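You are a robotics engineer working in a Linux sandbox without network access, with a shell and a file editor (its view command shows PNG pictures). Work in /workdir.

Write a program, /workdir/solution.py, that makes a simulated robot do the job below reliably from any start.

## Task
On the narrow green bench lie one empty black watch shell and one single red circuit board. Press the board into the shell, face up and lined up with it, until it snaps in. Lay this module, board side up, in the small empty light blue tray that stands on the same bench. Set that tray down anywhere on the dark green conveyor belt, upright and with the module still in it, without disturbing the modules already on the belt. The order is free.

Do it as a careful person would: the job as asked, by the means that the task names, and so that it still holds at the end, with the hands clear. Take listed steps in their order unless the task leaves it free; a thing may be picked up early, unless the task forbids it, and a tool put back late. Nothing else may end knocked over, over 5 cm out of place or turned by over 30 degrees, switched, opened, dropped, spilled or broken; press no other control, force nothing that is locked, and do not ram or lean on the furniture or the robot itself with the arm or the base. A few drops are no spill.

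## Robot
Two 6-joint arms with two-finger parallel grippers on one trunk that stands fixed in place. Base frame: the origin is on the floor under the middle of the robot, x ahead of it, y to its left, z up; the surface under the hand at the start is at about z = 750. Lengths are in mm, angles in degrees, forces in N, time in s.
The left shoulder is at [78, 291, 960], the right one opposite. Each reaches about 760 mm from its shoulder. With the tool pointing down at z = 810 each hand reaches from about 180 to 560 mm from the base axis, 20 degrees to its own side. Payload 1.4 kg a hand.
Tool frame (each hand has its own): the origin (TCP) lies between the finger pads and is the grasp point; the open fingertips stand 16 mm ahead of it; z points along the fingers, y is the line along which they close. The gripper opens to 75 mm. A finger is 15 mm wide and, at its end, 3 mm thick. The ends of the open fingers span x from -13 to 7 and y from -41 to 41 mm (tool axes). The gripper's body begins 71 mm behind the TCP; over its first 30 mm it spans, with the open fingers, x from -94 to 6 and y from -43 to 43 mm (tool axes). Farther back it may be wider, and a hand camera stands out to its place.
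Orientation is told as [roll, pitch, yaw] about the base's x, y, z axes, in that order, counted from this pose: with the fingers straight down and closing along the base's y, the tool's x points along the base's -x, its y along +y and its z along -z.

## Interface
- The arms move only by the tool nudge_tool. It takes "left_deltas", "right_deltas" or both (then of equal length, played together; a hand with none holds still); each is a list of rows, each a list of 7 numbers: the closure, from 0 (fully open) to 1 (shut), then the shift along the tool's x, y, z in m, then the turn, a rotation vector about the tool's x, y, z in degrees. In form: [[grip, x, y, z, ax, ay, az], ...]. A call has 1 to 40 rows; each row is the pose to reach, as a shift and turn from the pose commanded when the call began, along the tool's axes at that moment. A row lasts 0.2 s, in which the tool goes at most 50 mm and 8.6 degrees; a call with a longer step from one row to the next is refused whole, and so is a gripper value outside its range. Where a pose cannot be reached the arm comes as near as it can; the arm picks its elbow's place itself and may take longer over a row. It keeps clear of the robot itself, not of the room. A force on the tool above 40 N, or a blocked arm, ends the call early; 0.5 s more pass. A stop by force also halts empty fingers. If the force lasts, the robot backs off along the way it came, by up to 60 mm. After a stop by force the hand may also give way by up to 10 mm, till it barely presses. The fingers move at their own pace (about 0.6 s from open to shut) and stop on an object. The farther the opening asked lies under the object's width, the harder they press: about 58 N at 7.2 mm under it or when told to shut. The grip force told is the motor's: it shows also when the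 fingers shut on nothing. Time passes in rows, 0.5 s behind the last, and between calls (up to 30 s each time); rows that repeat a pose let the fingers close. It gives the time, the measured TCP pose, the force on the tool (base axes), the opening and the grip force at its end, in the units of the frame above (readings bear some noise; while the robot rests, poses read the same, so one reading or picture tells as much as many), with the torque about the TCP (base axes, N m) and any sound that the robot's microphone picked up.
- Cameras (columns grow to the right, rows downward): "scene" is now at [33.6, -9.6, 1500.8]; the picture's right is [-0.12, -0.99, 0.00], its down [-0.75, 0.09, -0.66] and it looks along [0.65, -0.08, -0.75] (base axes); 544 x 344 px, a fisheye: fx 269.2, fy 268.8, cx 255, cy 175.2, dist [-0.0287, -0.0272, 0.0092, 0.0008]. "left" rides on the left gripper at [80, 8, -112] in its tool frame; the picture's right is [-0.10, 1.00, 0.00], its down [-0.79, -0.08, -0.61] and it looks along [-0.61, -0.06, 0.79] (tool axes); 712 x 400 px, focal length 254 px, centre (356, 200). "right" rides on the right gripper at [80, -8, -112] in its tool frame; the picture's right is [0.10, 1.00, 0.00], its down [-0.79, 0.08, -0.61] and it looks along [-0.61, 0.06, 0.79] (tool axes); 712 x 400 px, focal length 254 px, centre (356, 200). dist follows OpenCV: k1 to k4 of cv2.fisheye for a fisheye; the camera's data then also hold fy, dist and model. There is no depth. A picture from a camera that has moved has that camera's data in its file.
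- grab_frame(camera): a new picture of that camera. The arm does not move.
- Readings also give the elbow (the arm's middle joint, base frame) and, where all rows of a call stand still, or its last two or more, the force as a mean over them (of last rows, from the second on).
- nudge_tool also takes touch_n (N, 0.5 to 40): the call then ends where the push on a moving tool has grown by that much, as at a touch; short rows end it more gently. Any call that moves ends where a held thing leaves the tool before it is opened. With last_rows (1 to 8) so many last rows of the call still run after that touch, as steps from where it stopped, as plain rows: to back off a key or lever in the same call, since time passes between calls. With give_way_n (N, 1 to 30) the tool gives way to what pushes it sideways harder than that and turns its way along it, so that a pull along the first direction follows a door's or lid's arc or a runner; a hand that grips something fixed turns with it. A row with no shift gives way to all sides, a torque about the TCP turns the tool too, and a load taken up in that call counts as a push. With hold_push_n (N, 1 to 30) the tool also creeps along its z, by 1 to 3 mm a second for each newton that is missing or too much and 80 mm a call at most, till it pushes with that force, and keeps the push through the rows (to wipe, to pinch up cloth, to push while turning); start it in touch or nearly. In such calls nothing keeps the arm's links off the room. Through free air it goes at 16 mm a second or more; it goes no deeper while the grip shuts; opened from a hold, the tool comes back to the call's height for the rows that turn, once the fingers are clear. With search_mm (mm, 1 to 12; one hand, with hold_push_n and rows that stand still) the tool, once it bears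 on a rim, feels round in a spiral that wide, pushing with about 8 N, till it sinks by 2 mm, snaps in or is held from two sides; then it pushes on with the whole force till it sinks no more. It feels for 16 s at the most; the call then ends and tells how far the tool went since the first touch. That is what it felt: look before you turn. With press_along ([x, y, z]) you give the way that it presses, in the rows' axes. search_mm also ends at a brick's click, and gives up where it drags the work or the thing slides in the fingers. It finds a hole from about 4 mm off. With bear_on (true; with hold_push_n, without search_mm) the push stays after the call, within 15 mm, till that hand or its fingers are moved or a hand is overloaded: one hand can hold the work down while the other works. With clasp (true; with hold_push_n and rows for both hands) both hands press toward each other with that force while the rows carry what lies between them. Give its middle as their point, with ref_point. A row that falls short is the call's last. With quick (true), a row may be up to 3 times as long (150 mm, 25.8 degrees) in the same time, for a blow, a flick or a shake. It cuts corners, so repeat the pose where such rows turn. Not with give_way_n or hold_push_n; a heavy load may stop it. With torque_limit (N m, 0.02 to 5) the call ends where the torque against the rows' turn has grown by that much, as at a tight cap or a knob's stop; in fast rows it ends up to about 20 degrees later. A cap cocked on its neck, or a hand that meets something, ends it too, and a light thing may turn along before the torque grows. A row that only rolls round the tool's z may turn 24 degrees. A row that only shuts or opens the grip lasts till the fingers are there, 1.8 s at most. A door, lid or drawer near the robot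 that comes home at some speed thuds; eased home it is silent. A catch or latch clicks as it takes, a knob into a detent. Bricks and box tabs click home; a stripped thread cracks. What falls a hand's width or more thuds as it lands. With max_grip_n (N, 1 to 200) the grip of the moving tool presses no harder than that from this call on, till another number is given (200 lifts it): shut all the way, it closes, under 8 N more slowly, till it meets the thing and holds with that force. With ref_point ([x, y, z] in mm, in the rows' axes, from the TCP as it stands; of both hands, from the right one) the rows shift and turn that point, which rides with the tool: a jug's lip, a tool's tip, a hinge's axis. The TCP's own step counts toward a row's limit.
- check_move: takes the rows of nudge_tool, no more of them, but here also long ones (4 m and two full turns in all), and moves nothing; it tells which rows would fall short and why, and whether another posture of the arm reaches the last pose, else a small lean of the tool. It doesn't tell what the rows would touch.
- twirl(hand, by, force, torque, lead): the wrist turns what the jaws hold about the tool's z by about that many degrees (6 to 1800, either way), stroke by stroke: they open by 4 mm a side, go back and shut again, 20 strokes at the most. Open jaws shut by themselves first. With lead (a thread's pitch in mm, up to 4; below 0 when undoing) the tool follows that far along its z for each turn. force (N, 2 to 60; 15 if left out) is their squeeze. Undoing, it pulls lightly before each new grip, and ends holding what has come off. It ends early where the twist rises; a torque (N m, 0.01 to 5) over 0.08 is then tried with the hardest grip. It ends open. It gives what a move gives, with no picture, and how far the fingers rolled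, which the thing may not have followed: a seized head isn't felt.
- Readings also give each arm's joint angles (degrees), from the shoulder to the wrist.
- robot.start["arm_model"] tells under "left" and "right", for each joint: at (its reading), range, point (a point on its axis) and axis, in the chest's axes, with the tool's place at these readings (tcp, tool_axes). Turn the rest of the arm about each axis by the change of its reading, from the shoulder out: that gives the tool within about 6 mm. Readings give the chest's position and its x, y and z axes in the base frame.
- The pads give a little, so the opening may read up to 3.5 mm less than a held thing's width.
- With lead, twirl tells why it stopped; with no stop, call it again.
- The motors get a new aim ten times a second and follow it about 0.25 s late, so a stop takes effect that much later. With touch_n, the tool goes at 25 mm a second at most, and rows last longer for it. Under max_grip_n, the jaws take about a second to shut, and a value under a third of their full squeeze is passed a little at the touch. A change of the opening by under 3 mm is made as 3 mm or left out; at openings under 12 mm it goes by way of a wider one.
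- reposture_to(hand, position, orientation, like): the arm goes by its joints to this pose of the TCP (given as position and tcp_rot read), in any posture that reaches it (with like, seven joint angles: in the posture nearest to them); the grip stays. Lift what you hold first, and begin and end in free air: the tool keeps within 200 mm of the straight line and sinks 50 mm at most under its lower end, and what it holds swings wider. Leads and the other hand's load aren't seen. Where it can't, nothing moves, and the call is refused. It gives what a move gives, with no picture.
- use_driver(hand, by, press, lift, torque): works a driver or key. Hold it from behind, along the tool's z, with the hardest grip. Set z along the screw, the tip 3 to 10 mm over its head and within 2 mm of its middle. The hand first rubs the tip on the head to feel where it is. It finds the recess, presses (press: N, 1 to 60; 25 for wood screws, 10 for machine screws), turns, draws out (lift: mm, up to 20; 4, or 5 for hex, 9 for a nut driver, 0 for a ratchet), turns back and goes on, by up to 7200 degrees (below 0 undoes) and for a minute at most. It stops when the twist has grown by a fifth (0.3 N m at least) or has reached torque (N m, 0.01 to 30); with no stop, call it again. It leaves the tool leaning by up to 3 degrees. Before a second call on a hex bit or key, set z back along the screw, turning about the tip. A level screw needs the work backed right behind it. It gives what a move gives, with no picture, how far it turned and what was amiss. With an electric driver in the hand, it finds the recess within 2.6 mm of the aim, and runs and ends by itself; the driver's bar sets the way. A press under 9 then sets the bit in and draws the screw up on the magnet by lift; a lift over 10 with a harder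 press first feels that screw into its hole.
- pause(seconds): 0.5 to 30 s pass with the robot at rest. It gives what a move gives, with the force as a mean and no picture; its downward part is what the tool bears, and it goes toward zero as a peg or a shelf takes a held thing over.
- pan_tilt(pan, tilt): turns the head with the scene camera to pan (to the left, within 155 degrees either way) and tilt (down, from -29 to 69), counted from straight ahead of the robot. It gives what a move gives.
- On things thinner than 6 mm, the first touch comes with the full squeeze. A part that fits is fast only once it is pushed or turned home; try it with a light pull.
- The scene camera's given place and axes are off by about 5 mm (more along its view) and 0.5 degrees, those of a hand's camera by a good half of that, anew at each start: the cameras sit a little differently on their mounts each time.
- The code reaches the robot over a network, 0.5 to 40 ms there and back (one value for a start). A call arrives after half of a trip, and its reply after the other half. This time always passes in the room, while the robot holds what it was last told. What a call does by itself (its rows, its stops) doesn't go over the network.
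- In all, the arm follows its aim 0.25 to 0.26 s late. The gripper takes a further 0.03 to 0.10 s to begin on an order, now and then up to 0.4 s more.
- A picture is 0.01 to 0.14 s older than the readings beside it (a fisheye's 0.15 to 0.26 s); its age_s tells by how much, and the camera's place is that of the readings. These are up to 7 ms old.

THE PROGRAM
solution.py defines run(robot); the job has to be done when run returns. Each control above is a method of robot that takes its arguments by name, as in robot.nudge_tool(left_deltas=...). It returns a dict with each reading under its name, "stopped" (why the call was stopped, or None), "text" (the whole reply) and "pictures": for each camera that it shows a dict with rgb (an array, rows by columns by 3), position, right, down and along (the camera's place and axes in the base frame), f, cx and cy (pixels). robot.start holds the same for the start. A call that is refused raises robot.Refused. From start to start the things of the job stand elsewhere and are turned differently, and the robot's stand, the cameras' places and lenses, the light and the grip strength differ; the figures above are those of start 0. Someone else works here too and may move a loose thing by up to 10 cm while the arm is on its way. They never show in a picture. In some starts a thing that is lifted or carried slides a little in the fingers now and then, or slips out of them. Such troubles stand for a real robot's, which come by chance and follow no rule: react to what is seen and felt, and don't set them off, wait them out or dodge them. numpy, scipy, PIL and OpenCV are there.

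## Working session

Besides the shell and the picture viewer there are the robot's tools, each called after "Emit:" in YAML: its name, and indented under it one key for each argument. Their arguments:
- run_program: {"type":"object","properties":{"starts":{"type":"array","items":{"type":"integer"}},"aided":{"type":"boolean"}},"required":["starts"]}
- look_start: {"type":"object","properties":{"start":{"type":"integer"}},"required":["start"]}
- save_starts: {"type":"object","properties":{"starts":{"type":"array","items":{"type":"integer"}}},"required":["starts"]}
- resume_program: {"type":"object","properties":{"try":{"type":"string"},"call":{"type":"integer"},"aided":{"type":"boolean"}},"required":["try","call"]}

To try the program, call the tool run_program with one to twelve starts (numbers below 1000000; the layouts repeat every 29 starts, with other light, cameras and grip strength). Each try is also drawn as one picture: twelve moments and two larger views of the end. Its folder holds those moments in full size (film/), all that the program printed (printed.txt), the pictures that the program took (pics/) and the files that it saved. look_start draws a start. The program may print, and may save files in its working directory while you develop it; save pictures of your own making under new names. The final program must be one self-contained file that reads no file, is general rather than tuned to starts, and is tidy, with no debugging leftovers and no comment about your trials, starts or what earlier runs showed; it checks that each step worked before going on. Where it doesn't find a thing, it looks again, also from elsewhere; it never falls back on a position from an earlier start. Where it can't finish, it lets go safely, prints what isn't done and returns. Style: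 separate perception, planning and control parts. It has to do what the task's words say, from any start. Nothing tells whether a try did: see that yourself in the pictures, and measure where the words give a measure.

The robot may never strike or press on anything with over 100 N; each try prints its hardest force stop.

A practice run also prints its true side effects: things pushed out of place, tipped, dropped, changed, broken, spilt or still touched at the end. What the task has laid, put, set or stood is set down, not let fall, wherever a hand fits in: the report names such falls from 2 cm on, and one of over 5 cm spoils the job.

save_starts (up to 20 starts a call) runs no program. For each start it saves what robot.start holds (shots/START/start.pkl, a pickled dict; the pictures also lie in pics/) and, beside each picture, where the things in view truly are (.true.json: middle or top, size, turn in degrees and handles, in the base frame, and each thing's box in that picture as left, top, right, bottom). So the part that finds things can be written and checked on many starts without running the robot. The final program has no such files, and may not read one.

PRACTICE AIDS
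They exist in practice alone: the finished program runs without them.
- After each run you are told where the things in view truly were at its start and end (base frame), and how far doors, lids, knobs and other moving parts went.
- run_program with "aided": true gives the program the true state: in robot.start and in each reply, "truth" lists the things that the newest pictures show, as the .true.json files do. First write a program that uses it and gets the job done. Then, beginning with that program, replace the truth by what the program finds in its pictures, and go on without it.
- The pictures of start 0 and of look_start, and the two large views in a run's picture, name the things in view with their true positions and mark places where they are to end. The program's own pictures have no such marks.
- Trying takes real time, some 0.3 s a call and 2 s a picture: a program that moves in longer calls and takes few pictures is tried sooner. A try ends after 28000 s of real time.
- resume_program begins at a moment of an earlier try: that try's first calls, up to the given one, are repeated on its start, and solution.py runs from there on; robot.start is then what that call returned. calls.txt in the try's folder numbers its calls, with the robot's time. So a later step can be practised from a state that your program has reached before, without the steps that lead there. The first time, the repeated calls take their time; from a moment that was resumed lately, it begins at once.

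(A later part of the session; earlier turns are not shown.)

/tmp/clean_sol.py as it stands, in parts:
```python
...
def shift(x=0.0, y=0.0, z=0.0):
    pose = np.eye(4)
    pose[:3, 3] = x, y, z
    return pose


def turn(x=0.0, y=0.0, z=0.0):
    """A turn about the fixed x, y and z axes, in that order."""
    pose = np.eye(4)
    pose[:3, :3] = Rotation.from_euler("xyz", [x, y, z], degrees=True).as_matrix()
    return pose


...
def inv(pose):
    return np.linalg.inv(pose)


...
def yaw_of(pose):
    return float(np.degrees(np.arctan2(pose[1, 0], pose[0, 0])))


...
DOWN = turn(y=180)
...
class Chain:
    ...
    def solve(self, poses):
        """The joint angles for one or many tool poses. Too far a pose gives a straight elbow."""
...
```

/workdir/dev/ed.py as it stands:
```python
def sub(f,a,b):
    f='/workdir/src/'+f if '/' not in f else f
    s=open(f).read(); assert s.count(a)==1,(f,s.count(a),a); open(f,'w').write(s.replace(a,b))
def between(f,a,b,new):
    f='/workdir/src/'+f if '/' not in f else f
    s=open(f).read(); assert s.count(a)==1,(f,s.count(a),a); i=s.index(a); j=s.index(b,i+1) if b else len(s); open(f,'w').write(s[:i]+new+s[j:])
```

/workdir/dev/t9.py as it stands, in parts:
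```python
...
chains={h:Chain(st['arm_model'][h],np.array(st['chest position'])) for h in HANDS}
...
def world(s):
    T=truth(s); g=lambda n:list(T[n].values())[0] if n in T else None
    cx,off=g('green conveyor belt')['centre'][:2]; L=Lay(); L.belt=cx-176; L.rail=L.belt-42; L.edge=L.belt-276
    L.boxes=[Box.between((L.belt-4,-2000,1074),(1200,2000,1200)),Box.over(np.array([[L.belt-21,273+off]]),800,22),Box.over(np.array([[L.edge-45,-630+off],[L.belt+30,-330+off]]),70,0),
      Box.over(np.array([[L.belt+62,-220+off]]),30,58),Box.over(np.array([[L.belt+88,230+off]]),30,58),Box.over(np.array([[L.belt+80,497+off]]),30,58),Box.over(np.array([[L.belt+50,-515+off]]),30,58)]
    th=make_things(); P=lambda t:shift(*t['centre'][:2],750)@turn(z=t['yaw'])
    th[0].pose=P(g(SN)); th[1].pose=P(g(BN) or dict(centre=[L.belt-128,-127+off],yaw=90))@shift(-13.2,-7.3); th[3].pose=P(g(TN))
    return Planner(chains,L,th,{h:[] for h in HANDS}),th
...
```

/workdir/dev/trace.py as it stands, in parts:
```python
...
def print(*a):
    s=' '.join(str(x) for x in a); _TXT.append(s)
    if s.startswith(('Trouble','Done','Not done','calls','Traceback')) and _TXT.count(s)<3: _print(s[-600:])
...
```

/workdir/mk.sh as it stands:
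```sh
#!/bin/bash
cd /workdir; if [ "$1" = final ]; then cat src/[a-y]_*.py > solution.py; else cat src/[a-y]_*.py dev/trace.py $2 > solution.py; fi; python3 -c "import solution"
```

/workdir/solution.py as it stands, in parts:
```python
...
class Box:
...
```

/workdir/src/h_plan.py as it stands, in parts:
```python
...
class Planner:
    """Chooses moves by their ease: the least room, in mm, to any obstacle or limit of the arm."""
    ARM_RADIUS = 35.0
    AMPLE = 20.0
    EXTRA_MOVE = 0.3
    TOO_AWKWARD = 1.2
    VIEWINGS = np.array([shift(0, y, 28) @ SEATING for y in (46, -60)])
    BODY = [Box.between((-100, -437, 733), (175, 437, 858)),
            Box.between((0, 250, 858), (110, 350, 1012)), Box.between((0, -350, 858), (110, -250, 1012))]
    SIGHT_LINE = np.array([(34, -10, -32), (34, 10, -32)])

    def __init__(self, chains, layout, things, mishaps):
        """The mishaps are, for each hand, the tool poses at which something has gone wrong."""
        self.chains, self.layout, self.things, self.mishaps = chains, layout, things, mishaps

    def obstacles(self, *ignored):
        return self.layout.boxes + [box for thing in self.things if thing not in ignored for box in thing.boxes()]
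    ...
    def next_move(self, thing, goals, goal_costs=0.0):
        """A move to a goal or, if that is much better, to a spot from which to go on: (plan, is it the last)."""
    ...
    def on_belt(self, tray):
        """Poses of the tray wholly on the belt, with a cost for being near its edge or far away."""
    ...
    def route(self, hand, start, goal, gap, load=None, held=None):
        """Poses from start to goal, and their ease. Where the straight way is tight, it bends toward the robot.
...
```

Emit:
run_program:
  starts: [20,22,12,6,8,17,23,49]
  aided: true

```text
start 20: the program ran to its end; ended at 202 s after 183 calls; force stops 0; side effects: none; picture: runs/023_start20/film.png
truly, at the start (base frame, mm): wet-glued watch module middle [278.0, -5.0, 755.0], turned -144.0 degrees; small light blue tray top [336.0, 157.0, 754.0], turned 104.0 degrees; small light blue tray middle [336.0, 157.0, 774.0], turned 104.0 degrees; green conveyor belt middle [666.0, 0.0, 711.0], turned 90.0 degrees; wet-glued red circuit board middle [362.0, -127.0, 754.0], turned 90.0 degrees; red circuit board middle [274.0, -386.0, 792.0], turned 118.0 degrees; red circuit board middle [243.0, -378.0, 779.0], turned 26.0 degrees; red circuit board middle [235.0, -389.0, 786.0], turned 68.0 degrees; red circuit board middle [332.0, -396.0, 782.0], turned 158.0 degrees; red circuit board middle [310.0, -397.0, 786.0], turned 84.0 degrees; red circuit board middle [349.0, -413.0, 801.0], turned 38.0 degrees; red circuit board middle [229.0, -404.0, 794.0], turned -158.0 degrees; fitted red circuit board middle [551.0, -208.0, 758.0], turned 125.0 degrees; red circuit board middle [255.0, -420.0, 789.0], turned 23.0 degrees; red circuit board middle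 [337.0, -418.0, 785.0], turned -24.0 degrees; red circuit board middle [252.0, -412.0, 783.0], turned -45.0 degrees
truly, at the end (base frame, mm): wet-glued watch module middle [619.0, 50.0, 755.0], turned -131.0 degrees; small light blue tray top [606.0, 25.0, 750.0], turned 48.0 degrees; small light blue tray middle [606.0, 25.0, 770.0], turned 48.0 degrees; green conveyor belt middle [666.0, 0.0, 711.0], turned 90.0 degrees; red circuit board middle [234.0, -493.0, 796.0], turned 111.0 degrees; red circuit board middle [229.0, -404.0, 794.0], turned -158.0 degrees; red circuit board middle [249.0, -483.0, 786.0], turned 137.0 degrees; red circuit board middle [219.0, -519.0, 781.0], turned -176.0 degrees; red circuit board middle [253.0, -426.0, 786.0], turned -60.0 degrees; red circuit board middle [248.0, -479.0, 780.0], turned 11.0 degrees; red circuit board middle [226.0, -520.0, 776.0], turned -163.0 degrees; red circuit board middle [255.0, -420.0, 789.0], turned 23.0 degrees; red circuit board middle [252.0, -412.0, 783.0], turned -45.0 degrees; red circuit board middle [263.0, -522.0, 788.0], turned -104.0 degrees; red circuit board middle [251.0, -436.0, 775.0], turned -57.0 degrees; red circuit board middle [235.0, -389.0, 786.0], turned 68.0 degrees
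Done: the tray stands on the belt with the module in it.
calls 183 t 202.1 cpu 26

start 22: the program ran to its end; ended at 205 s after 178 calls; force stops 0; side effects: none; picture: runs/023_start22/film.png
truly, at the start (base frame, mm): wet-glued watch module middle [291.0, 53.0, 755.0], turned 108.0 degrees; small light blue tray top [373.0, 301.0, 754.0], turned 78.0 degrees; small light blue tray middle [373.0, 301.0, 774.0], turned 78.0 degrees; green conveyor belt middle [715.0, 50.0, 711.0], turned 90.0 degrees; wet-glued red circuit board middle [413.0, -77.0, 754.0], turned 90.0 degrees; fitted red circuit board middle [619.0, 273.0, 752.0], turned -94.0 degrees; red circuit board middle [285.0, -339.0, 786.0], turned 68.0 degrees; red circuit board middle [324.0, -336.0, 792.0], turned 118.0 degrees; red circuit board middle [293.0, -328.0, 779.0], turned 26.0 degrees; black watch module middle [628.0, 287.0, 751.0], turned -94.0 degrees; red circuit board middle [279.0, -354.0, 794.0], turned -158.0 degrees; black charger block middle [661.0, 204.0, 1164.0], turned 90.0 degrees; red circuit board middle [360.0, -347.0, 786.0], turned 84.0 degrees; red circuit board middle [382.0, -346.0, 782.0], turned 158.0 degrees; red circuit board middle [305.0, -370.0, 789.0], turned 23.0 degrees; red circuit board middle [302.0, -362.0, 783.0], turned -45.0 degrees
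truly, at the end (base frame, mm): wet-glued watch module middle [633.0, 120.0, 755.0], turned -99.0 degrees; small light blue tray top [639.0, 96.0, 750.0], turned 83.0 degrees; small light blue tray middle [639.0, 96.0, 770.0], turned 83.0 degrees; green conveyor belt middle [715.0, 50.0, 711.0], turned 90.0 degrees; red circuit board middle [284.0, -443.0, 796.0], turned 111.0 degrees; red circuit board middle [269.0, -469.0, 781.0], turned -176.0 degrees; red circuit board middle [276.0, -470.0, 776.0], turned -163.0 degrees; red circuit board middle [299.0, -433.0, 786.0], turned 137.0 degrees; red circuit board middle [313.0, -471.0, 788.0], turned -104.0 degrees; red circuit board middle [286.0, -477.0, 779.0], turned -76.0 degrees; red circuit board middle [299.0, -429.0, 780.0], turned 11.0 degrees; red circuit board middle [312.0, -477.0, 786.0], turned -23.0 degrees; red circuit board middle [279.0, -354.0, 794.0], turned -158.0 degrees; red circuit board middle [303.0, -376.0, 786.0], turned -60.0 degrees; red circuit board middle [301.0, -385.0, 775.0], turned -57.0 degrees; red circuit board middle [305.0, -370.0, 789.0], turned 23.0 degrees
Trouble: the left arm fell short
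Done: the tray stands on the belt with the module in it.
calls 178 t 205.4 cpu 24

start 12: the program ran to its end; ended at 190 s after 180 calls; force stops 0; side effects: none; picture: runs/023_start12/film.png
truly, at the start (base frame, mm): wet-glued watch module middle [349.0, -36.0, 755.0], turned -165.0 degrees; small light blue tray top [300.0, 101.0, 754.0], turned -80.0 degrees; small light blue tray middle [300.0, 101.0, 774.0], turned -80.0 degrees; green conveyor belt middle [666.0, 0.0, 711.0], turned 90.0 degrees; wet-glued red circuit board middle [362.0, -127.0, 754.0], turned 90.0 degrees; red circuit board middle [274.0, -386.0, 792.0], turned 118.0 degrees; red circuit board middle [243.0, -378.0, 779.0], turned 26.0 degrees; red circuit board middle [235.0, -389.0, 786.0], turned 68.0 degrees; red circuit board middle [332.0, -396.0, 782.0], turned 158.0 degrees; red circuit board middle [310.0, -397.0, 786.0], turned 84.0 degrees; red circuit board middle [349.0, -413.0, 801.0], turned 38.0 degrees; red circuit board middle [229.0, -404.0, 794.0], turned -158.0 degrees; fitted red circuit board middle [551.0, -208.0, 758.0], turned 125.0 degrees; red circuit board middle [255.0, -420.0, 789.0], turned 23.0 degrees; red circuit board middle [337.0, -418.0, 785.0], turned -24.0 degrees; red circuit board middle [252.0, -412.0, 783.0], turned -45.0 degrees
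truly, at the end (base frame, mm): wet-glued watch module middle [613.0, 105.0, 755.0], turned 173.0 degrees; small light blue tray top [596.0, 93.0, 750.0], turned 180.0 degrees; small light blue tray middle [596.0, 93.0, 770.0], turned 180.0 degrees; green conveyor belt middle [666.0, 0.0, 711.0], turned 90.0 degrees; red circuit board middle [234.0, -493.0, 796.0], turned 111.0 degrees; red circuit board middle [229.0, -404.0, 794.0], turned -158.0 degrees; red circuit board middle [249.0, -483.0, 786.0], turned 137.0 degrees; red circuit board middle [219.0, -519.0, 781.0], turned -176.0 degrees; red circuit board middle [253.0, -426.0, 786.0], turned -60.0 degrees; red circuit board middle [248.0, -479.0, 780.0], turned 11.0 degrees; red circuit board middle [226.0, -520.0, 776.0], turned -163.0 degrees; red circuit board middle [255.0, -420.0, 789.0], turned 23.0 degrees; red circuit board middle [252.0, -412.0, 783.0], turned -45.0 degrees; red circuit board middle [263.0, -522.0, 788.0], turned -104.0 degrees; red circuit board middle [251.0, -436.0, 775.0], turned -57.0 degrees; red circuit board middle [235.0, -389.0, 786.0], turned 68.0 degrees
Done: the tray stands on the belt with the module in it.
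calls 180 t 189.9 cpu 24

start 6: the program ran to its end; ended at 323 s after 274 calls; force stops 0; side effects: none; picture: runs/023_start6/film.png
truly, at the start (base frame, mm): wet-glued watch module middle [381.0, -60.0, 755.0], turned 163.0 degrees; small light blue tray top [336.0, 160.0, 754.0], turned 99.0 degrees; small light blue tray middle [336.0, 160.0, 774.0], turned 99.0 degrees; green conveyor belt middle [666.0, -50.0, 711.0], turned 90.0 degrees; wet-glued red circuit board middle [363.0, -177.0, 754.0], turned 90.0 degrees; red circuit board middle [274.0, -436.0, 792.0], turned 118.0 degrees; red circuit board middle [243.0, -428.0, 779.0], turned 26.0 degrees; red circuit board middle [235.0, -439.0, 786.0], turned 68.0 degrees; red circuit board middle [310.0, -447.0, 786.0], turned 84.0 degrees; red circuit board middle [332.0, -446.0, 782.0], turned 158.0 degrees; fitted red circuit board middle [569.0, 173.0, 752.0], turned -94.0 degrees; red circuit board middle [229.0, -454.0, 794.0], turned -158.0 degrees; fitted red circuit board middle [551.0, -257.0, 758.0], turned 125.0 degrees; red circuit board middle [349.0, -462.0, 801.0], turned 38.0 degrees; black watch module middle [578.0, 187.0, 751.0], turned -94.0 degrees; red circuit board middle [255.0, -470.0, 789.0], turned 23.0 degrees
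truly, at the end (base frame, mm): wet-glued watch module middle [614.0, 3.0, 755.0], turned 38.0 degrees; small light blue tray top [623.0, 13.0, 750.0], turned 42.0 degrees; small light blue tray middle [623.0, 13.0, 770.0], turned 42.0 degrees; green conveyor belt middle [666.0, -50.0, 711.0], turned 90.0 degrees; red circuit board middle [229.0, -454.0, 794.0], turned -158.0 degrees; red circuit board middle [235.0, -439.0, 786.0], turned 68.0 degrees; red circuit board middle [253.0, -476.0, 786.0], turned -60.0 degrees; red circuit board middle [255.0, -470.0, 789.0], turned 23.0 degrees; red circuit board middle [274.0, -436.0, 792.0], turned 118.0 degrees; red circuit board middle [252.0, -462.0, 783.0], turned -45.0 degrees; red circuit board middle [243.0, -428.0, 779.0], turned 26.0 degrees; red circuit board middle [251.0, -485.0, 775.0], turned -57.0 degrees; red circuit board middle [234.0, -543.0, 796.0], turned 111.0 degrees; red circuit board middle [249.0, -533.0, 786.0], turned 137.0 degrees; red circuit board middle [249.0, -529.0, 780.0], turned 11.0 degrees; red circuit board middle [308.0, -494.0, 789.0], turned -180.0 degrees
Trouble: stopped in row 6 (right hand): the held thing left the tool; the commanded pose is now the measured one
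Trouble: stopped in row 6 (left hand): the held thing left the tool; the commanded pose is now the measured one
Done: the tray stands on the belt with the module in it.
calls 274 t 323.0 cpu 40

start 8: the program ran to its end; ended at 165 s after 155 calls; force stops 0; side effects: none; picture: runs/023_start8/film.png
truly, at the start (base frame, mm): wet-glued watch module middle [324.0, -47.0, 755.0], turned 143.0 degrees; small light blue tray top [410.0, 177.0, 754.0], turned -110.0 degrees; small light blue tray middle [410.0, 177.0, 774.0], turned -110.0 degrees; green conveyor belt middle [716.0, 0.0, 711.0], turned 90.0 degrees; wet-glued red circuit board middle [412.0, -127.0, 754.0], turned 90.0 degrees; red circuit board middle [324.0, -386.0, 792.0], turned 118.0 degrees; fitted red circuit board middle [619.0, 223.0, 752.0], turned -94.0 degrees; red circuit board middle [285.0, -389.0, 786.0], turned 68.0 degrees; red circuit board middle [293.0, -378.0, 779.0], turned 26.0 degrees; black watch module middle [628.0, 236.0, 751.0], turned -94.0 degrees; red circuit board middle [360.0, -397.0, 786.0], turned 84.0 degrees; red circuit board middle [382.0, -396.0, 782.0], turned 158.0 degrees; red circuit board middle [279.0, -404.0, 794.0], turned -158.0 degrees; red circuit board middle [305.0, -420.0, 789.0], turned 23.0 degrees; red circuit board middle [302.0, -412.0, 783.0], turned -45.0 degrees; red circuit board middle [303.0, -426.0, 786.0], turned -60.0 degrees
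truly, at the end (base frame, mm): wet-glued watch module middle [651.0, 52.0, 755.0], turned 95.0 degrees; small light blue tray top [646.0, 64.0, 750.0], turned -89.0 degrees; small light blue tray middle [646.0, 64.0, 770.0], turned -89.0 degrees; green conveyor belt middle [716.0, 0.0, 711.0], turned 90.0 degrees; red circuit board middle [284.0, -493.0, 796.0], turned 111.0 degrees; red circuit board middle [269.0, -519.0, 781.0], turned -176.0 degrees; red circuit board middle [279.0, -404.0, 794.0], turned -158.0 degrees; red circuit board middle [299.0, -483.0, 786.0], turned 137.0 degrees; red circuit board middle [276.0, -520.0, 776.0], turned -163.0 degrees; red circuit board middle [298.0, -479.0, 780.0], turned 11.0 degrees; red circuit board middle [303.0, -426.0, 786.0], turned -60.0 degrees; red circuit board middle [285.0, -389.0, 786.0], turned 68.0 degrees; red circuit board middle [305.0, -420.0, 789.0], turned 23.0 degrees; red circuit board middle [302.0, -412.0, 783.0], turned -45.0 degrees; red circuit board middle [313.0, -522.0, 788.0], turned -104.0 degrees; red circuit board middle [285.0, -527.0, 779.0], turned -76.0 degrees
Done: the tray stands on the belt with the module in it.
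calls 155 t 164.5 cpu 20

start 17: the program ran to its end; ended at 169 s after 163 calls; force stops 0; side effects: none; picture: runs/023_start17/film.png
truly, at the start (base frame, mm): wet-glued watch module middle [296.0, -30.0, 755.0], turned -2.0 degrees; small light blue tray top [344.0, 224.0, 754.0], turned 16.0 degrees; small light blue tray middle [344.0, 224.0, 774.0], turned 16.0 degrees; green conveyor belt middle [716.0, 0.0, 711.0], turned 90.0 degrees; wet-glued red circuit board middle [412.0, -127.0, 754.0], turned 90.0 degrees; red circuit board middle [324.0, -386.0, 792.0], turned 118.0 degrees; red circuit board middle [285.0, -389.0, 786.0], turned 68.0 degrees; red circuit board middle [293.0, -378.0, 779.0], turned 26.0 degrees; red circuit board middle [360.0, -397.0, 786.0], turned 84.0 degrees; red circuit board middle [382.0, -396.0, 782.0], turned 158.0 degrees; red circuit board middle [279.0, -404.0, 794.0], turned -158.0 degrees; red circuit board middle [305.0, -420.0, 789.0], turned 23.0 degrees; red circuit board middle [302.0, -412.0, 783.0], turned -45.0 degrees; red circuit board middle [399.0, -413.0, 801.0], turned 38.0 degrees; red circuit board middle [303.0, -426.0, 786.0], turned -60.0 degrees; fitted red circuit board middle [601.0, -208.0, 758.0], turned 125.0 degrees
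truly, at the end (base frame, mm): wet-glued watch module middle [626.0, 37.0, 755.0], turned 83.0 degrees; small light blue tray top [626.0, 64.0, 750.0], turned 82.0 degrees; small light blue tray middle [626.0, 64.0, 770.0], turned 82.0 degrees; green conveyor belt middle [716.0, 0.0, 711.0], turned 90.0 degrees; red circuit board middle [284.0, -493.0, 796.0], turned 111.0 degrees; red circuit board middle [269.0, -519.0, 781.0], turned -176.0 degrees; red circuit board middle [279.0, -404.0, 794.0], turned -158.0 degrees; red circuit board middle [299.0, -483.0, 786.0], turned 137.0 degrees; red circuit board middle [276.0, -520.0, 776.0], turned -163.0 degrees; red circuit board middle [298.0, -479.0, 780.0], turned 11.0 degrees; red circuit board middle [303.0, -426.0, 786.0], turned -60.0 degrees; red circuit board middle [285.0, -389.0, 786.0], turned 68.0 degrees; red circuit board middle [305.0, -420.0, 789.0], turned 23.0 degrees; red circuit board middle [302.0, -412.0, 783.0], turned -45.0 degrees; red circuit board middle [301.0, -436.0, 775.0], turned -57.0 degrees; red circuit board middle [313.0, -522.0, 788.0], turned -104.0 degrees
Done: the tray stands on the belt with the module in it.
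calls 163 t 169.3 cpu 23

start 23: the program ran to its end; ended at 187 s after 179 calls; force stops 0; side effects: none; picture: runs/023_start23/film.png
truly, at the start (base frame, mm): wet-glued watch module middle [459.0, -64.0, 755.0], turned 174.0 degrees; small light blue tray top [341.0, 37.0, 754.0], turned 83.0 degrees; small light blue tray middle [341.0, 37.0, 774.0], turned 83.0 degrees; green conveyor belt middle [715.0, 0.0, 711.0], turned 90.0 degrees; wet-glued red circuit board middle [413.0, -127.0, 754.0], turned 90.0 degrees; red circuit board middle [324.0, -386.0, 792.0], turned 118.0 degrees; red circuit board middle [285.0, -389.0, 786.0], turned 68.0 degrees; red circuit board middle [293.0, -378.0, 779.0], turned 26.0 degrees; red circuit board middle [279.0, -404.0, 794.0], turned -158.0 degrees; red circuit board middle [360.0, -397.0, 786.0], turned 84.0 degrees; red circuit board middle [382.0, -396.0, 782.0], turned 158.0 degrees; fitted red circuit board middle [619.0, 223.0, 752.0], turned -94.0 degrees; red circuit board middle [305.0, -420.0, 789.0], turned 23.0 degrees; red circuit board middle [302.0, -412.0, 783.0], turned -45.0 degrees; red circuit board middle [303.0, -426.0, 786.0], turned -60.0 degrees; red circuit board middle [399.0, -412.0, 801.0], turned 38.0 degrees
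truly, at the end (base frame, mm): wet-glued watch module middle [673.0, 98.0, 755.0], turned 180.0 degrees; small light blue tray top [652.0, 97.0, 750.0], turned -178.0 degrees; small light blue tray middle [652.0, 97.0, 770.0], turned -178.0 degrees; green conveyor belt middle [715.0, 0.0, 711.0], turned 90.0 degrees; red circuit board middle [284.0, -493.0, 796.0], turned 111.0 degrees; red circuit board middle [279.0, -404.0, 794.0], turned -158.0 degrees; red circuit board middle [269.0, -519.0, 781.0], turned -176.0 degrees; red circuit board middle [299.0, -483.0, 786.0], turned 137.0 degrees; red circuit board middle [285.0, -389.0, 786.0], turned 68.0 degrees; red circuit board middle [303.0, -426.0, 786.0], turned -60.0 degrees; red circuit board middle [305.0, -420.0, 789.0], turned 23.0 degrees; red circuit board middle [302.0, -412.0, 783.0], turned -45.0 degrees; red circuit board middle [299.0, -479.0, 780.0], turned 11.0 degrees; red circuit board middle [301.0, -435.0, 775.0], turned -57.0 degrees; red circuit board middle [313.0, -521.0, 788.0], turned -104.0 degrees; red circuit board middle [293.0, -378.0, 779.0], turned 26.0 degrees
Done: the tray stands on the belt with the module in it.
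calls 179 t 187.0 cpu 25

start 49: the program ran to its end; ended at 250 s after 216 calls; force stops 0; side effects: none; picture: runs/023_start49/film.png
truly, at the start (base frame, mm): wet-glued watch module middle [278.0, -5.0, 755.0], turned -144.0 degrees; small light blue tray top [336.0, 157.0, 754.0], turned 104.0 degrees; small light blue tray middle [336.0, 157.0, 774.0], turned 104.0 degrees; green conveyor belt middle [666.0, 0.0, 711.0], turned 90.0 degrees; wet-glued red circuit board middle [362.0, -127.0, 754.0], turned 90.0 degrees; red circuit board middle [274.0, -386.0, 792.0], turned 118.0 degrees; red circuit board middle [243.0, -378.0, 779.0], turned 26.0 degrees; red circuit board middle [235.0, -389.0, 786.0], turned 68.0 degrees; red circuit board middle [332.0, -396.0, 782.0], turned 158.0 degrees; red circuit board middle [310.0, -397.0, 786.0], turned 84.0 degrees; fitted red circuit board middle [551.0, -208.0, 758.0], turned 125.0 degrees; red circuit board middle [349.0, -413.0, 801.0], turned 38.0 degrees; black watch module middle [553.0, -223.0, 751.0], turned 125.0 degrees; red circuit board middle [229.0, -404.0, 794.0], turned -158.0 degrees; red circuit board middle [337.0, -418.0, 785.0], turned -24.0 degrees; red circuit board middle [255.0, -420.0, 789.0], turned 23.0 degrees
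truly, at the end (base frame, mm): wet-glued watch module middle [582.0, 2.0, 755.0], turned 48.0 degrees; small light blue tray top [602.0, 25.0, 750.0], turned 49.0 degrees; small light blue tray middle [602.0, 25.0, 770.0], turned 49.0 degrees; green conveyor belt middle [666.0, 0.0, 711.0], turned 90.0 degrees; red circuit board middle [234.0, -493.0, 796.0], turned 111.0 degrees; red circuit board middle [229.0, -404.0, 794.0], turned -158.0 degrees; red circuit board middle [249.0, -483.0, 786.0], turned 137.0 degrees; red circuit board middle [219.0, -519.0, 781.0], turned -176.0 degrees; red circuit board middle [253.0, -426.0, 786.0], turned -60.0 degrees; red circuit board middle [248.0, -479.0, 780.0], turned 11.0 degrees; red circuit board middle [255.0, -420.0, 789.0], turned 23.0 degrees; red circuit board middle [226.0, -520.0, 776.0], turned -163.0 degrees; red circuit board middle [252.0, -412.0, 783.0], turned -45.0 degrees; red circuit board middle [251.0, -436.0, 775.0], turned -57.0 degrees; red circuit board middle [235.0, -389.0, 786.0], turned 68.0 degrees; red circuit board middle [263.0, -522.0, 788.0], turned -104.0 degrees
Trouble: the tray is no longer where it was
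Done: the tray stands on the belt with the module in it.
calls 216 t 250.4 cpu 34
```

View /workdir/runs/023_start20/film.png

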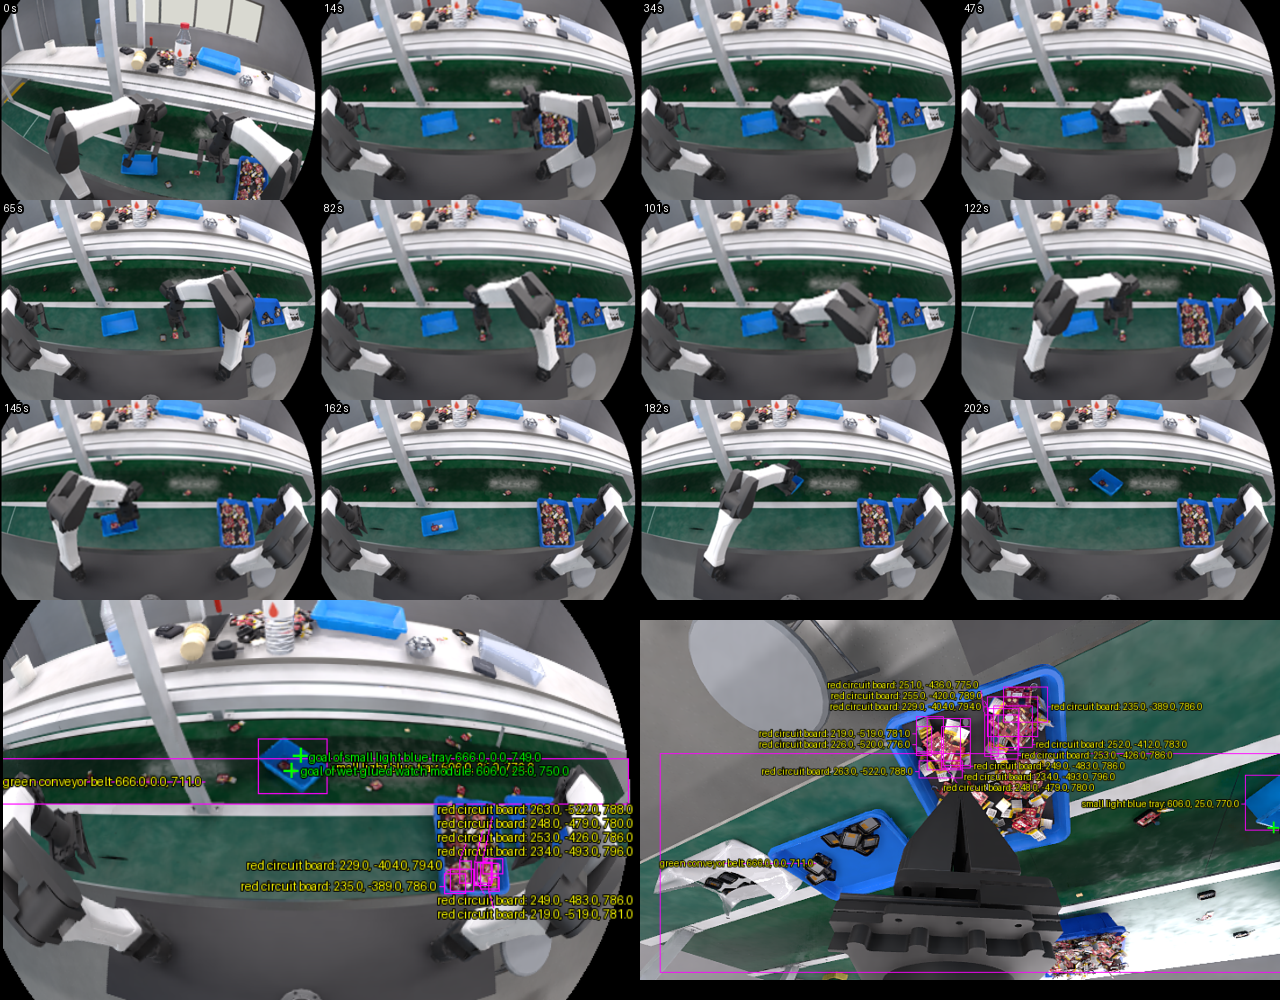

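```bash
cd /workdir; cat q.sh p.sh; cat dev/trace.py; grep -n -B12 -A12 "fell short" runs/023_start22/trace.txt | cut -c1-220 | head -80
```

```text
#!/bin/bash
# q.sh PREFIX [pattern] : key lines of all starts of a run
for d in /workdir/runs/$1*; do echo "== $(basename $d)"; grep -E "${2:-off|touch|studs|Trouble|route|!!|mount|lower_into|not holding}" $d/trace.txt | grep -v "heard: snap" | sed 's/  */ /g' | cut -c1-${3:-130}; done
#!/bin/bash
# p.sh RUN_start : compact log
grep -vE "^    search .* head .* l0\.[89]|^    fit .*(board|shell|module) " /workdir/runs/$1/trace.txt | cut -c1-${2:-170}


# ---- dev tracing (not part of the final program)
import pickle as _pk, time as _tm, traceback as _tb
np.set_printoptions(precision=2,suppress=True,linewidth=220)
_W=[]; _LOG=[]; _R=None; _TXT=[]; _print=print
def print(*a):
    s=' '.join(str(x) for x in a); _TXT.append(s)
    if s.startswith(('Trouble','Done','Not done','calls','Traceback')) and _TXT.count(s)<3: _print(s[-600:])
def _d(T): return '(%.1f,%.1f,%.1f t%.1f,%.1f y%.1f)'%(*T[:3,3],*(T[:2,2]*57.3),yaw_of(T))
class _Spy:
    def __init__(s,robot): s.robot=robot; s.start=s.last=robot.start; s.n=0; s.Refused=robot.Refused; s.seen={}
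    def __getattr__(s,name):
        def f(**kw):
            r=getattr(s.robot,name)(**kw); s.n+=1
            if name=='grab_frame':
                for t in r.get('truth',[]):
                    if 'centre' in t and ('glued' in t['name'] or 'light blue' in t['name']): s.seen[t['name'][-6:]]=t
            else:
                s.last=r
                extra=[l for l in r['text'].split('\n') if not l.startswith(('t:','left_','right_','chest','head','stops so','right joints allow','left joints allow'))]
                if extra: print('   !!',s.n,name,extra)
            return r
        return f
    def tr(s): return ' '.join('%s%s/%d/%d'%(k[-3:],[int(v) for v in t['centre']],t['yaw'],t['tilt']) for k,t in s.seen.items())
def _wrap(owner,name,before=None,after=None):
    f=globals()[name] if owner is None else getattr(owner,name)
    def g(*a,**k):
        if before: before(*a,**k)
        r=f(*a,**k)
        if after: after(r,*a,**k)
        return r
    if owner is None: globals()[name]=g
    else: setattr(owner,name,g)
def _sn(sh): return {id(SHELL):'shell',id(BOARD):'board',id(MODULE):'module',id(TRAY):'tray'}.get(id(sh),'?')
def _ref(r,ph,sh,pose,doubt,*a,**k):
    _LOG.append((_R.n,_sn(sh),_pk.dumps((ph.pose,ph.focal,ph.centre,np.packbits(ph.free))),pose,r,doubt))
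    if not _trk[0]: print('    fit',_R.n,_sn(sh),_d(r),'moved',to_twist(inv(pose)@r).round(1))
_trk=[0]
_wrap(Worker,'track',before=lambda *a:_trk.__setitem__(0,1),after=lambda *a:_trk.__setitem__(0,0))
_wrap(None,'refine',after=_ref)
_wrap(None,'search',after=lambda r,ph,sh,*a,**k:print('    search',_R.n,'hand' if ph.dist is None else 'head',_sn(sh),_d(r[0]),'l%.2f'%r[1]))
_wrap(None,'slide_tray',after=lambda r,*a:print('    slide',_R.n,_d(r[0]),'%.2f'%r[1]))
def _st(r,ph,sh,d):
    _ref.m=r[1]
    _LOG.append((_R.n,'studs',_pk.dumps((ph.pose,ph.focal,ph.centre,np.packbits(ph.free))),sh,r[0],d))
    if not _trk[0]: print('    studs',_R.n,r[1],to_twist(inv(sh)@r[0]).round(1))
_wrap(None,'fit_studs',after=_st)
_wrap(None,'fit_mount',after=lambda r,s,m:print('    mount',None if r is None else (r-m)[:3,3]))
_seat=is_seated; _lastoff=[None]
def is_seated(o,*a):
    if o is not _lastoff[0]: print('      off',_R.n,o,'n%.2g'%getattr(_ref,'m',0),'up%.1f'%_W[0].arm.held_up)
    _lastoff[0]=o; return _seat(o,*a)
for _n in ('survey','pick','set_down','insert','lower_into','press','lay_in_tray','recover','carry'):
    _wrap(Worker,_n,before=lambda s,*a,_n=_n:print('>>',_R.n,'t%.0f'%_R.last['t'],_n,*[x.name if isinstance(x,Thing) else x if isinstance(x,str) else '%s %s c%.2f'%(x.hand,_d(x.goal),x.cost) if isinstance(x,Plan) else '' for x in a],_R.tr() if _n!='lower_into' else ''))
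_wrap(Planner,'route',after=lambda r,s,h,a,b,*x:print('    route',h,_d(b),len(r[0]),'e%.0f'%r[1]) if r[1]<14 else None)
_wrap(Worker,'is_holding',after=lambda r,s:None if r else print('    not holding',s.arm.gap))
_wrap(Arm,'grip',after=lambda r,s,g,*a:print('    shut',_R.n,s.gap) if g==0 else None)
_wrap(Arm,'touch_down',before=lambda s,m:setattr(s,'_z',s.pose[2,3]),after=lambda r,s,m:print('    touch',r,'%.1f'%(s._z-s.pose[2,3]),s._read('force')))
_wrap(Arm,'_ramp',after=lambda r,s,*a,**k:print('    push',s.pose[:3,3],s._read('force')) if s.gap<3 else None)
def _lg(s):
    if 'truth' in _R.start and s.load:
        _R.grab_frame(camera=s.arm.hand); print('    release',s.load.name,_R.tr())
_wrap(Worker,'let_go',before=_lg)
def run(robot):
    global _R
    _R=_Spy(robot); t0=_tm.process_time()
    try: j=Job(_R); _W[:]=[j.worker]; j.work()
    except Exception: print(_tb.format_exc())
    finally: print('calls',_R.n,'t',_R.last['t'],'cpu %.0f'%(_tm.process_time()-t0)); _pk.dump(_LOG,open('log.pkl','wb')); open('trace.txt','w').write('\n'.join(_TXT)+'\n')
92-    fit 154 tray (369.3,300.4,749.6 t0.1,-0.8 y-104.8) moved [-1.3 -2.2 -0.3 -0.1 -0.1  0.1]
93-    fit 156 tray (368.3,300.2,749.7 t0.2,-0.9 y-104.7) moved [ 0.5 -0.9  0.1 -0.1  0.1  0.1]
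94-    shut 157 6.6
95-    fit 159 tray (362.8,299.1,766.7 t0.9,-0.7 y-105.0) moved [-0.2 -0.9  0.3  0.1 -0.  -0.1]
96-    route left (589.1,100.1,808.6 t11.2,-19.9 y-104.6) 20 e14
97-    fit 162 tray (634.0,92.0,763.3 t1.6,-0.9 y-100.0) moved [-0.3 -0.5  0.5 -0.4  0.  -0.1]
98->> 162 t187 set_down  ule[631, 120, 769]/-100/2 ray[637, 95, 784]/83/2 ard[636, 106, 770]/-99/2
99-    touch True 3.5 [-5.1, 0.6, 1.4]
100-    release tray ule[633, 120, 755]/-99/0 ray[639, 96, 770]/83/0 ard[639, 106, 757]/-99/0
101->> 171 t195 survey ule[633, 120, 755]/-99/0 ray[639, 96, 770]/83/0 ard[639, 106, 757]/-99/0
102-    route left (200.0,460.0,960.0 t0.0,0.0 y-150.0) 28 e9
103-   !! 173 nudge_tool ["left hand out of reach, approached as far as the arm can: row 1 (row 1: the arm would meet the robot's body; short by 9.0 mm and 1.0 degrees)"]
104:Trouble: the left arm fell short
105->> 173 t201 recover  ule[633, 120, 755]/-99/0 ray[639, 96, 770]/83/0 ard[639, 106, 757]/-99/0
106->> 175 t203 survey ule[633, 120, 755]/-99/0 ray[639, 96, 770]/83/0 ard[639, 106, 757]/-99/0
107-    route left (200.0,460.0,960.0 t0.0,0.0 y-150.0) 5 e11
108-    search 178 head tray (636.3,96.2,750.0 t0.0,0.0 y-100.0) l0.90
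109-    search 178 head tray (629.5,89.3,750.0 t0.0,0.0 y-100.0) l0.90
110-    search 178 head module (528.4,322.6,750.0 t0.0,0.0 y10.0) l0.66
111-    search 178 head module (629.0,111.2,754.0 t0.0,0.0 y-100.0) l0.87
112-Done: the tray stands on the belt with the module in it.
113-calls 178 t 205.4 cpu 24
```

```bash
cd /workdir; sed -n 170,178p runs/023_start22/calls.txt | cut -c1-260; cat dev/t23.py; ./q.sh 023 "Trouble|route|!!.*(reach|lean|stop)|not holding" 170
```

```text
170 194.0 s nudge_tool
171 195.2 s nudge_tool
172 200.2 s nudge_tool
173 200.9 s nudge_tool
174 202.1 s nudge_tool
175 202.8 s reposture_to
176 204.4 s nudge_tool
177 205.4 s pan_tilt
178 205.5 s grab_frame
import sys; sys.path.insert(0,'/workdir')
from replay import *
import os,time; os.chdir('/workdir')
from dev.truth import truth
SN,BN,TN='wet-glued watch module','wet-glued red circuit board','small light blue tray'
s9=open('dev/t9.py').read(); exec(s9[s9.index('st=pickle'):s9.index('def sim')])
def sim(pl,th):
    shell,board,module,tray=th; o=''; worst=0; edge=999; ee=99; hi=0
    def rt(t,hand,grasp,goal,lift=22):
        nonlocal edge,ee,hi
        P,e=pl.route(hand,shift(z=20)@t.pose@grasp,shift(z=lift)@goal@grasp,t.width,t,inv(grasp))
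        P=np.array(P)@inv(grasp)@t.walls[0].pose if t is not tray else np.array(P)@inv(grasp)
        edge=min(edge,P[:,0,3].min()-pl.layout.edge); ee=min(ee,e); 
        if t is not module: hi=max(hi,P[:,2,3].max()-750)
        return e
    for k in range(5):
        hand,t,p=pl.prepare(*th)
        if t is None: break
        o+=f' {t.name[0]}{d(t.pose)}>{p.hand[0]}{d(p.goal)} {p.cost:.2f} e{rt(t,p.hand,p.grasp,p.goal):.0f};'; t.pose=p.goal; worst=max(worst,p.cost)
    else: o+=' LOOP'; worst=9
    a,b=pl.insertion(hand,board,shell,shell.pose[None])[0],pl.access(board,hand,board.grasps[0][0],board.pose[None],False)[0]
    V=Planner.VIEWINGS[pl.viewings(hand,board,shell,shell.pose[None]).argmin()]
    o+=f' ins {hand[0]} {a:.2f} pick {b:.2f} e{rt(board,hand,board.grasps[0][0],shell.pose@V,0):.0f}'
    module.pose=shell.pose; shell.pose=board.pose=None
    c=pl.press(module).cost; o+=f' press {c:.2f};'; worst=max(worst,a,b,c)
    for t,goals in ((module,lambda:pl.in_tray(module,tray)),(tray,lambda:pl.on_belt(tray))):
        for k in range(3):
            p,last=pl.next_move(t,*goals()); o+=f' {t.name[0]}>{p.hand[0]}{gi(t,p)}{d(p.goal)} {p.cost:.2f} e{rt(t,p.hand,p.grasp,p.goal,58 if last and t is module else 22):.0f}'; t.pose=p.goal; worst=max(worst,p.cost)
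            if last: break
        else: o+=' LOOP'; worst=9
        module.pose=None
    return worst,edge,ee,hi,o
def displace(pl,th,rng,which):
    t=th[which]; P0=t.pose
    for _ in range(200):
        a=rng.uniform(0,6.283); r=rng.uniform(60,100); t.pose=shift(r*np.cos(a),r*np.sin(a))@P0
        pts=apply(t.pose,t.points); low=pts[pts[:,2]<751]
        m=14 if which!=3 else -10
        if low[:,0].min()<pl.layout.edge+m or low[:,0].max()>pl.layout.rail-m: continue
        others=[b for x in (th[0],th[1]) if x is not t for b in x.boxes()]+pl.layout.boxes[1:3]
        if which!=3: others+=[Box(th[3].pose,TRAY_SIZE/2*[1,1,2])]
        inner=apply(t.pose,at(np.array(list(product(np.linspace(-80,80,9),np.linspace(-50,50,5)))),2)) if which==3 else pts
        if distance_to(others,np.vstack([low+[0,0,2],inner])).min()>15: return True
    t.pose=P0; return False
if __name__=='__main__':
  k=int(sys.argv[1]); rng=np.random.default_rng(k)
  for rep in range(int(sys.argv[2])):
   for s in range(29):
    for which in ([None] if k==0 else [(0,1,3)[(s+rep+k)%3]]):
      pl,th=world(s)
      if which is not None and not displace(pl,th,rng,which): continue
      head=f'{s} mv{which} s{d(th[0].pose)} b{d(th[1].pose)} t{d(th[3].pose)} edge{pl.layout.edge:.0f}'
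      w,edge,ee,hi,o=sim(pl,th); print(f'{w:.2f} {edge:.0f} {ee:.0f} {hi:.0f} |',head,'|',o,flush=True)
== 023_start12
 route left (513.8,90.0,811.0 t14.8,-0.0 y90.0) 30 e12
 route left (320.5,17.6,837.0 t-2.6,14.6 y-170.0) 13 e13
 route left (515.6,91.3,808.5 t15.0,0.1 y90.0) 32 e12
 route left (200.0,460.0,960.0 t0.0,0.0 y-150.0) 24 e9
== 023_start17
 route left (350.8,224.6,792.9 t-1.9,-1.2 y-151.8) 13 e13
 route left (352.1,225.3,830.3 t-1.9,-1.2 y-152.3) 12 e12
 route left (200.0,460.0,960.0 t0.0,0.0 y-150.0) 15 e12
 route left (579.4,64.5,808.6 t11.5,-19.8 y-103.7) 25 e-2
 route left (200.0,460.0,960.0 t0.0,0.0 y-150.0) 27 e10
== 023_start20
 route right (250.0,-240.0,836.0 t0.0,0.0 y180.0) 15 e9
 route left (332.7,138.3,792.9 t-0.9,2.1 y108.2) 16 e11
 route left (200.0,460.0,960.0 t0.0,0.0 y-150.0) 35 e9
== 023_start22
 route right (327.6,-31.1,841.0 t0.0,0.0 y-150.2) 6 e14
 route left (365.6,278.2,792.9 t-0.1,2.3 y88.2) 23 e8
 route left (587.5,99.1,811.0 t10.8,-19.9 y-104.8) 18 e13
 route left (589.1,100.1,808.6 t11.2,-19.9 y-104.6) 20 e14
 route left (200.0,460.0,960.0 t0.0,0.0 y-150.0) 28 e9
 !! 173 nudge_tool ["left hand out of reach, approached as far as the arm can: row 1 (row 1: the arm would meet the robot's body; short by 9.0 mm and 1.0 degrees)"]
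Trouble: the left arm fell short
 route left (200.0,460.0,960.0 t0.0,0.0 y-150.0) 5 e11
== 023_start23
 route right (416.0,-240.0,791.0 t0.0,0.0 y180.0) 14 e13
 route right (466.1,-69.5,813.0 t0.0,0.0 y-100.0) 16 e11
 route right (351.5,42.8,792.9 t0.1,-2.3 y-91.8) 12 e14
 route right (351.6,44.1,830.7 t0.3,-1.0 y-92.3) 12 e13
 route right (200.0,-460.0,960.0 t0.0,-0.0 y150.0) 24 e11
 route left (569.2,90.0,811.0 t14.8,0.0 y-90.0) 22 e7
 route left (570.2,88.9,810.2 t15.0,-0.5 y-89.8) 24 e7
 route left (200.0,460.0,960.0 t0.0,0.0 y-150.0) 26 e7
== 023_start49
Trouble: the tray is no longer where it was
 route right (273.9,-121.1,791.0 t0.0,-0.0 y120.0) 4 e5
 route right (266.5,-41.7,837.0 t0.0,-0.0 y120.0) 18 e12
 route right (274.9,-122.9,789.6 t-0.1,-0.2 y120.1) 4 e3
 route right (315.9,84.3,792.9 t0.9,-2.1 y-71.8) 28 e6
 route right (316.0,84.9,829.8 t0.8,-2.2 y-71.3) 29 e10
 route right (200.0,-460.0,960.0 t0.0,-0.0 y150.0) 27 e1
 route left (200.0,460.0,960.0 t0.0,0.0 y-150.0) 33 e8
== 023_start6
 !! 27 nudge_tool ['stopped in row 6 (right hand): the held thing left the tool; the commanded pose is now the measured one']
Trouble: stopped in row 6 (right hand): the held thing left the tool; the commanded pose is now the measured one
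 route left (341.6,142.1,792.9 t-0.9,2.1 y108.2) 21 e10
 !! 200 nudge_tool ['stopped in row 6 (left hand): the held thing left the tool; the commanded pose is now the measured one']
Trouble: stopped in row 6 (left hand): the held thing left the tool; the commanded pose is now the measured one
 not holding 0.0
 route left (343.1,177.2,792.9 t0.9,-2.1 y108.2) 15 e12
 route left (590.9,40.2,811.0 t22.6,0.6 y44.8) 24 e10
 route left (592.6,38.3,809.5 t22.1,1.4 y45.1) 27 e10
 route left (200.0,460.0,960.0 t0.0,0.0 y-150.0) 43 e2
== 023_start8
 route left (433.6,197.3,792.9 t-0.3,-2.2 y78.2) 17 e9
 route left (589.8,60.0,811.0 t14.1,-17.7 y-94.8) 14 e10
 route left (590.5,57.6,809.5 t14.7,-17.8 y-94.5) 14 e9
 route left (200.0,460.0,960.0 t0.0,0.0 y-150.0) 27 e9
```

```bash
cd /workdir/dev; export OMP_NUM_THREADS=1; cat > t24.py <<'E'
from t23 import *
pl,th=world(22)
shell,board,module,tray=th
shell.pose=board.pose=None
p,last=pl.next_move(tray,*pl.on_belt(tray))
tray.pose=p.goal
start=shift(z=26)@p.goal@p.grasp
goal=shift(200,460,960)@turn(z=30)@DOWN
P,e=pl.route('left',start,goal,34.5)
ch=pl.chains['left']
for i,q in enumerate(P): print(i,q[:3,3].round(0),round(yaw_of(q@inv(DOWN))),ch.solve(q).round(0))
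print(e)
E
python3 t24.py
```

```text
0 [572. 120. 821.] 85 [ -10.   51.   61.   50.  -15. -100.]
1 [551. 130. 825.] 84 [-10.  46.  69.  47. -14. -98.]
2 [529. 139. 823.] 82 [ -9.  42.  77.  44. -14. -96.]
3 [507. 149. 827.] 81 [ -9.  37.  84.  42. -13. -94.]
4 [485. 158. 843.] 80 [ -8.  31.  89.  43. -12. -92.]
5 [463. 168. 847.] 78 [ -8.  26.  95.  42. -12. -89.]
6 [441. 177. 845.] 77 [ -7.  22. 101.  41. -11. -87.]
7 [419. 187. 843.] 75 [ -6.  19. 106.  39. -10. -84.]
8 [397. 196. 847.] 74 [ -5.  14. 111.  40. -10. -82.]
9 [375. 206. 852.] 73 [ -4.   9. 115.  41.  -9. -79.]
10 [353. 215. 856.] 71 [ -3.   5. 119.  42.  -9. -76.]
11 [331. 225. 860.] 70 [ -2.  -0. 123.  44.  -8. -73.]
12 [310. 234. 864.] 68 [ -0.  -6. 126.  46.  -8. -70.]
13 [288. 244. 868.] 67 [  2. -11. 129.  49.  -8. -66.]
14 [266. 253. 872.] 65 [  4. -16. 132.  52.  -8. -62.]
15 [244. 263. 876.] 64 [  7. -22. 134.  57.  -8. -58.]
16 [222. 272. 880.] 62 [ 10. -27. 136.  61.  -8. -53.]
17 [200. 282. 898.] 61 [ 15. -34. 134.  70.  -8. -46.]
18 [200. 302. 920.] 58 [ 20. -32. 128.  76.  -7. -38.]
19 [200. 321. 943.] 54 [ 25. -29. 121.  81.  -6. -29.]
20 [200. 341. 939.] 51 [ 29. -25. 120.  80.  -6. -22.]
21 [200. 361. 942.] 47 [ 33. -22. 117.  80.  -5. -15.]
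22 [200. 381. 944.] 44 [ 36. -18. 114.  81.  -4.  -8.]
23 [200. 401. 941.] 40 [ 39. -15. 112.  80.  -3.  -2.]
24 [200. 420. 943.] 37 [ 41. -11. 109.  80.  -2.   4.]
25 [200. 440. 952.] 33 [ 44.  -7. 104.  82.  -1.  10.]
26 [200. 460. 960.] 30 [46. -4. 99. 85. -0. 16.]
11.611370086669922
```

```bash
cd /workdir/dev; export OMP_NUM_THREADS=1; (python3 t23.py 0 1 > /tmp/p0_before.txt &) ; sleep 2; cd /workdir; cp solution.py /tmp/sol_023.py; python3 - <<'E'
exec(open('dev/ed.py').read())
sub('src/h_plan.py','Box.between((0, 250, 858), (110, 350, 1012)), Box.between((0, -350, 858), (110, -250, 1012))]','Box.between((0, 240, 858), (130, 360, 1030)), Box.between((0, -360, 858), (130, -240, 1030))]')
E
./mk.sh; cd dev; python3 t24.py | tail -14; python3 t23.py 0 1 > /tmp/p0_after.txt; sleep 5; diff /tmp/p0_before.txt /tmp/p0_after.txt | cut -c1-330
```

```text
13 [317. 290. 888.] 60 [  9.  -3. 116.  57.  -5. -51.]
14 [298. 303. 893.] 57 [ 12.  -7. 118.  60.  -5. -46.]
15 [278. 317. 899.] 55 [ 15. -10. 119.  63.  -5. -40.]
16 [258. 330. 918.] 53 [ 19. -14. 117.  69.  -5. -34.]
17 [239. 343. 938.] 51 [ 24. -17. 115.  76.  -4. -27.]
18 [219. 356. 958.] 48 [ 29. -20. 112.  82.  -4. -20.]
19 [199. 369. 957.] 46 [ 34. -21. 113.  84.  -4. -12.]
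20 [180. 382. 951.] 44 [ 40. -22. 115.  84.  -4.  -4.]
21 [160. 395. 950.] 41 [ 46. -23. 115.  85.  -3.   5.]
22 [170. 411. 951.] 39 [ 46. -18. 112.  84.  -3.   8.]
23 [180. 428. 952.] 36 [ 46. -13. 108.  83.  -2.  10.]
24 [190. 444. 953.] 33 [ 46.  -8. 104.  83.  -1.  13.]
25 [200. 460. 960.] 30 [46. -4. 99. 85. -0. 16.]
3.8257980346679688
```

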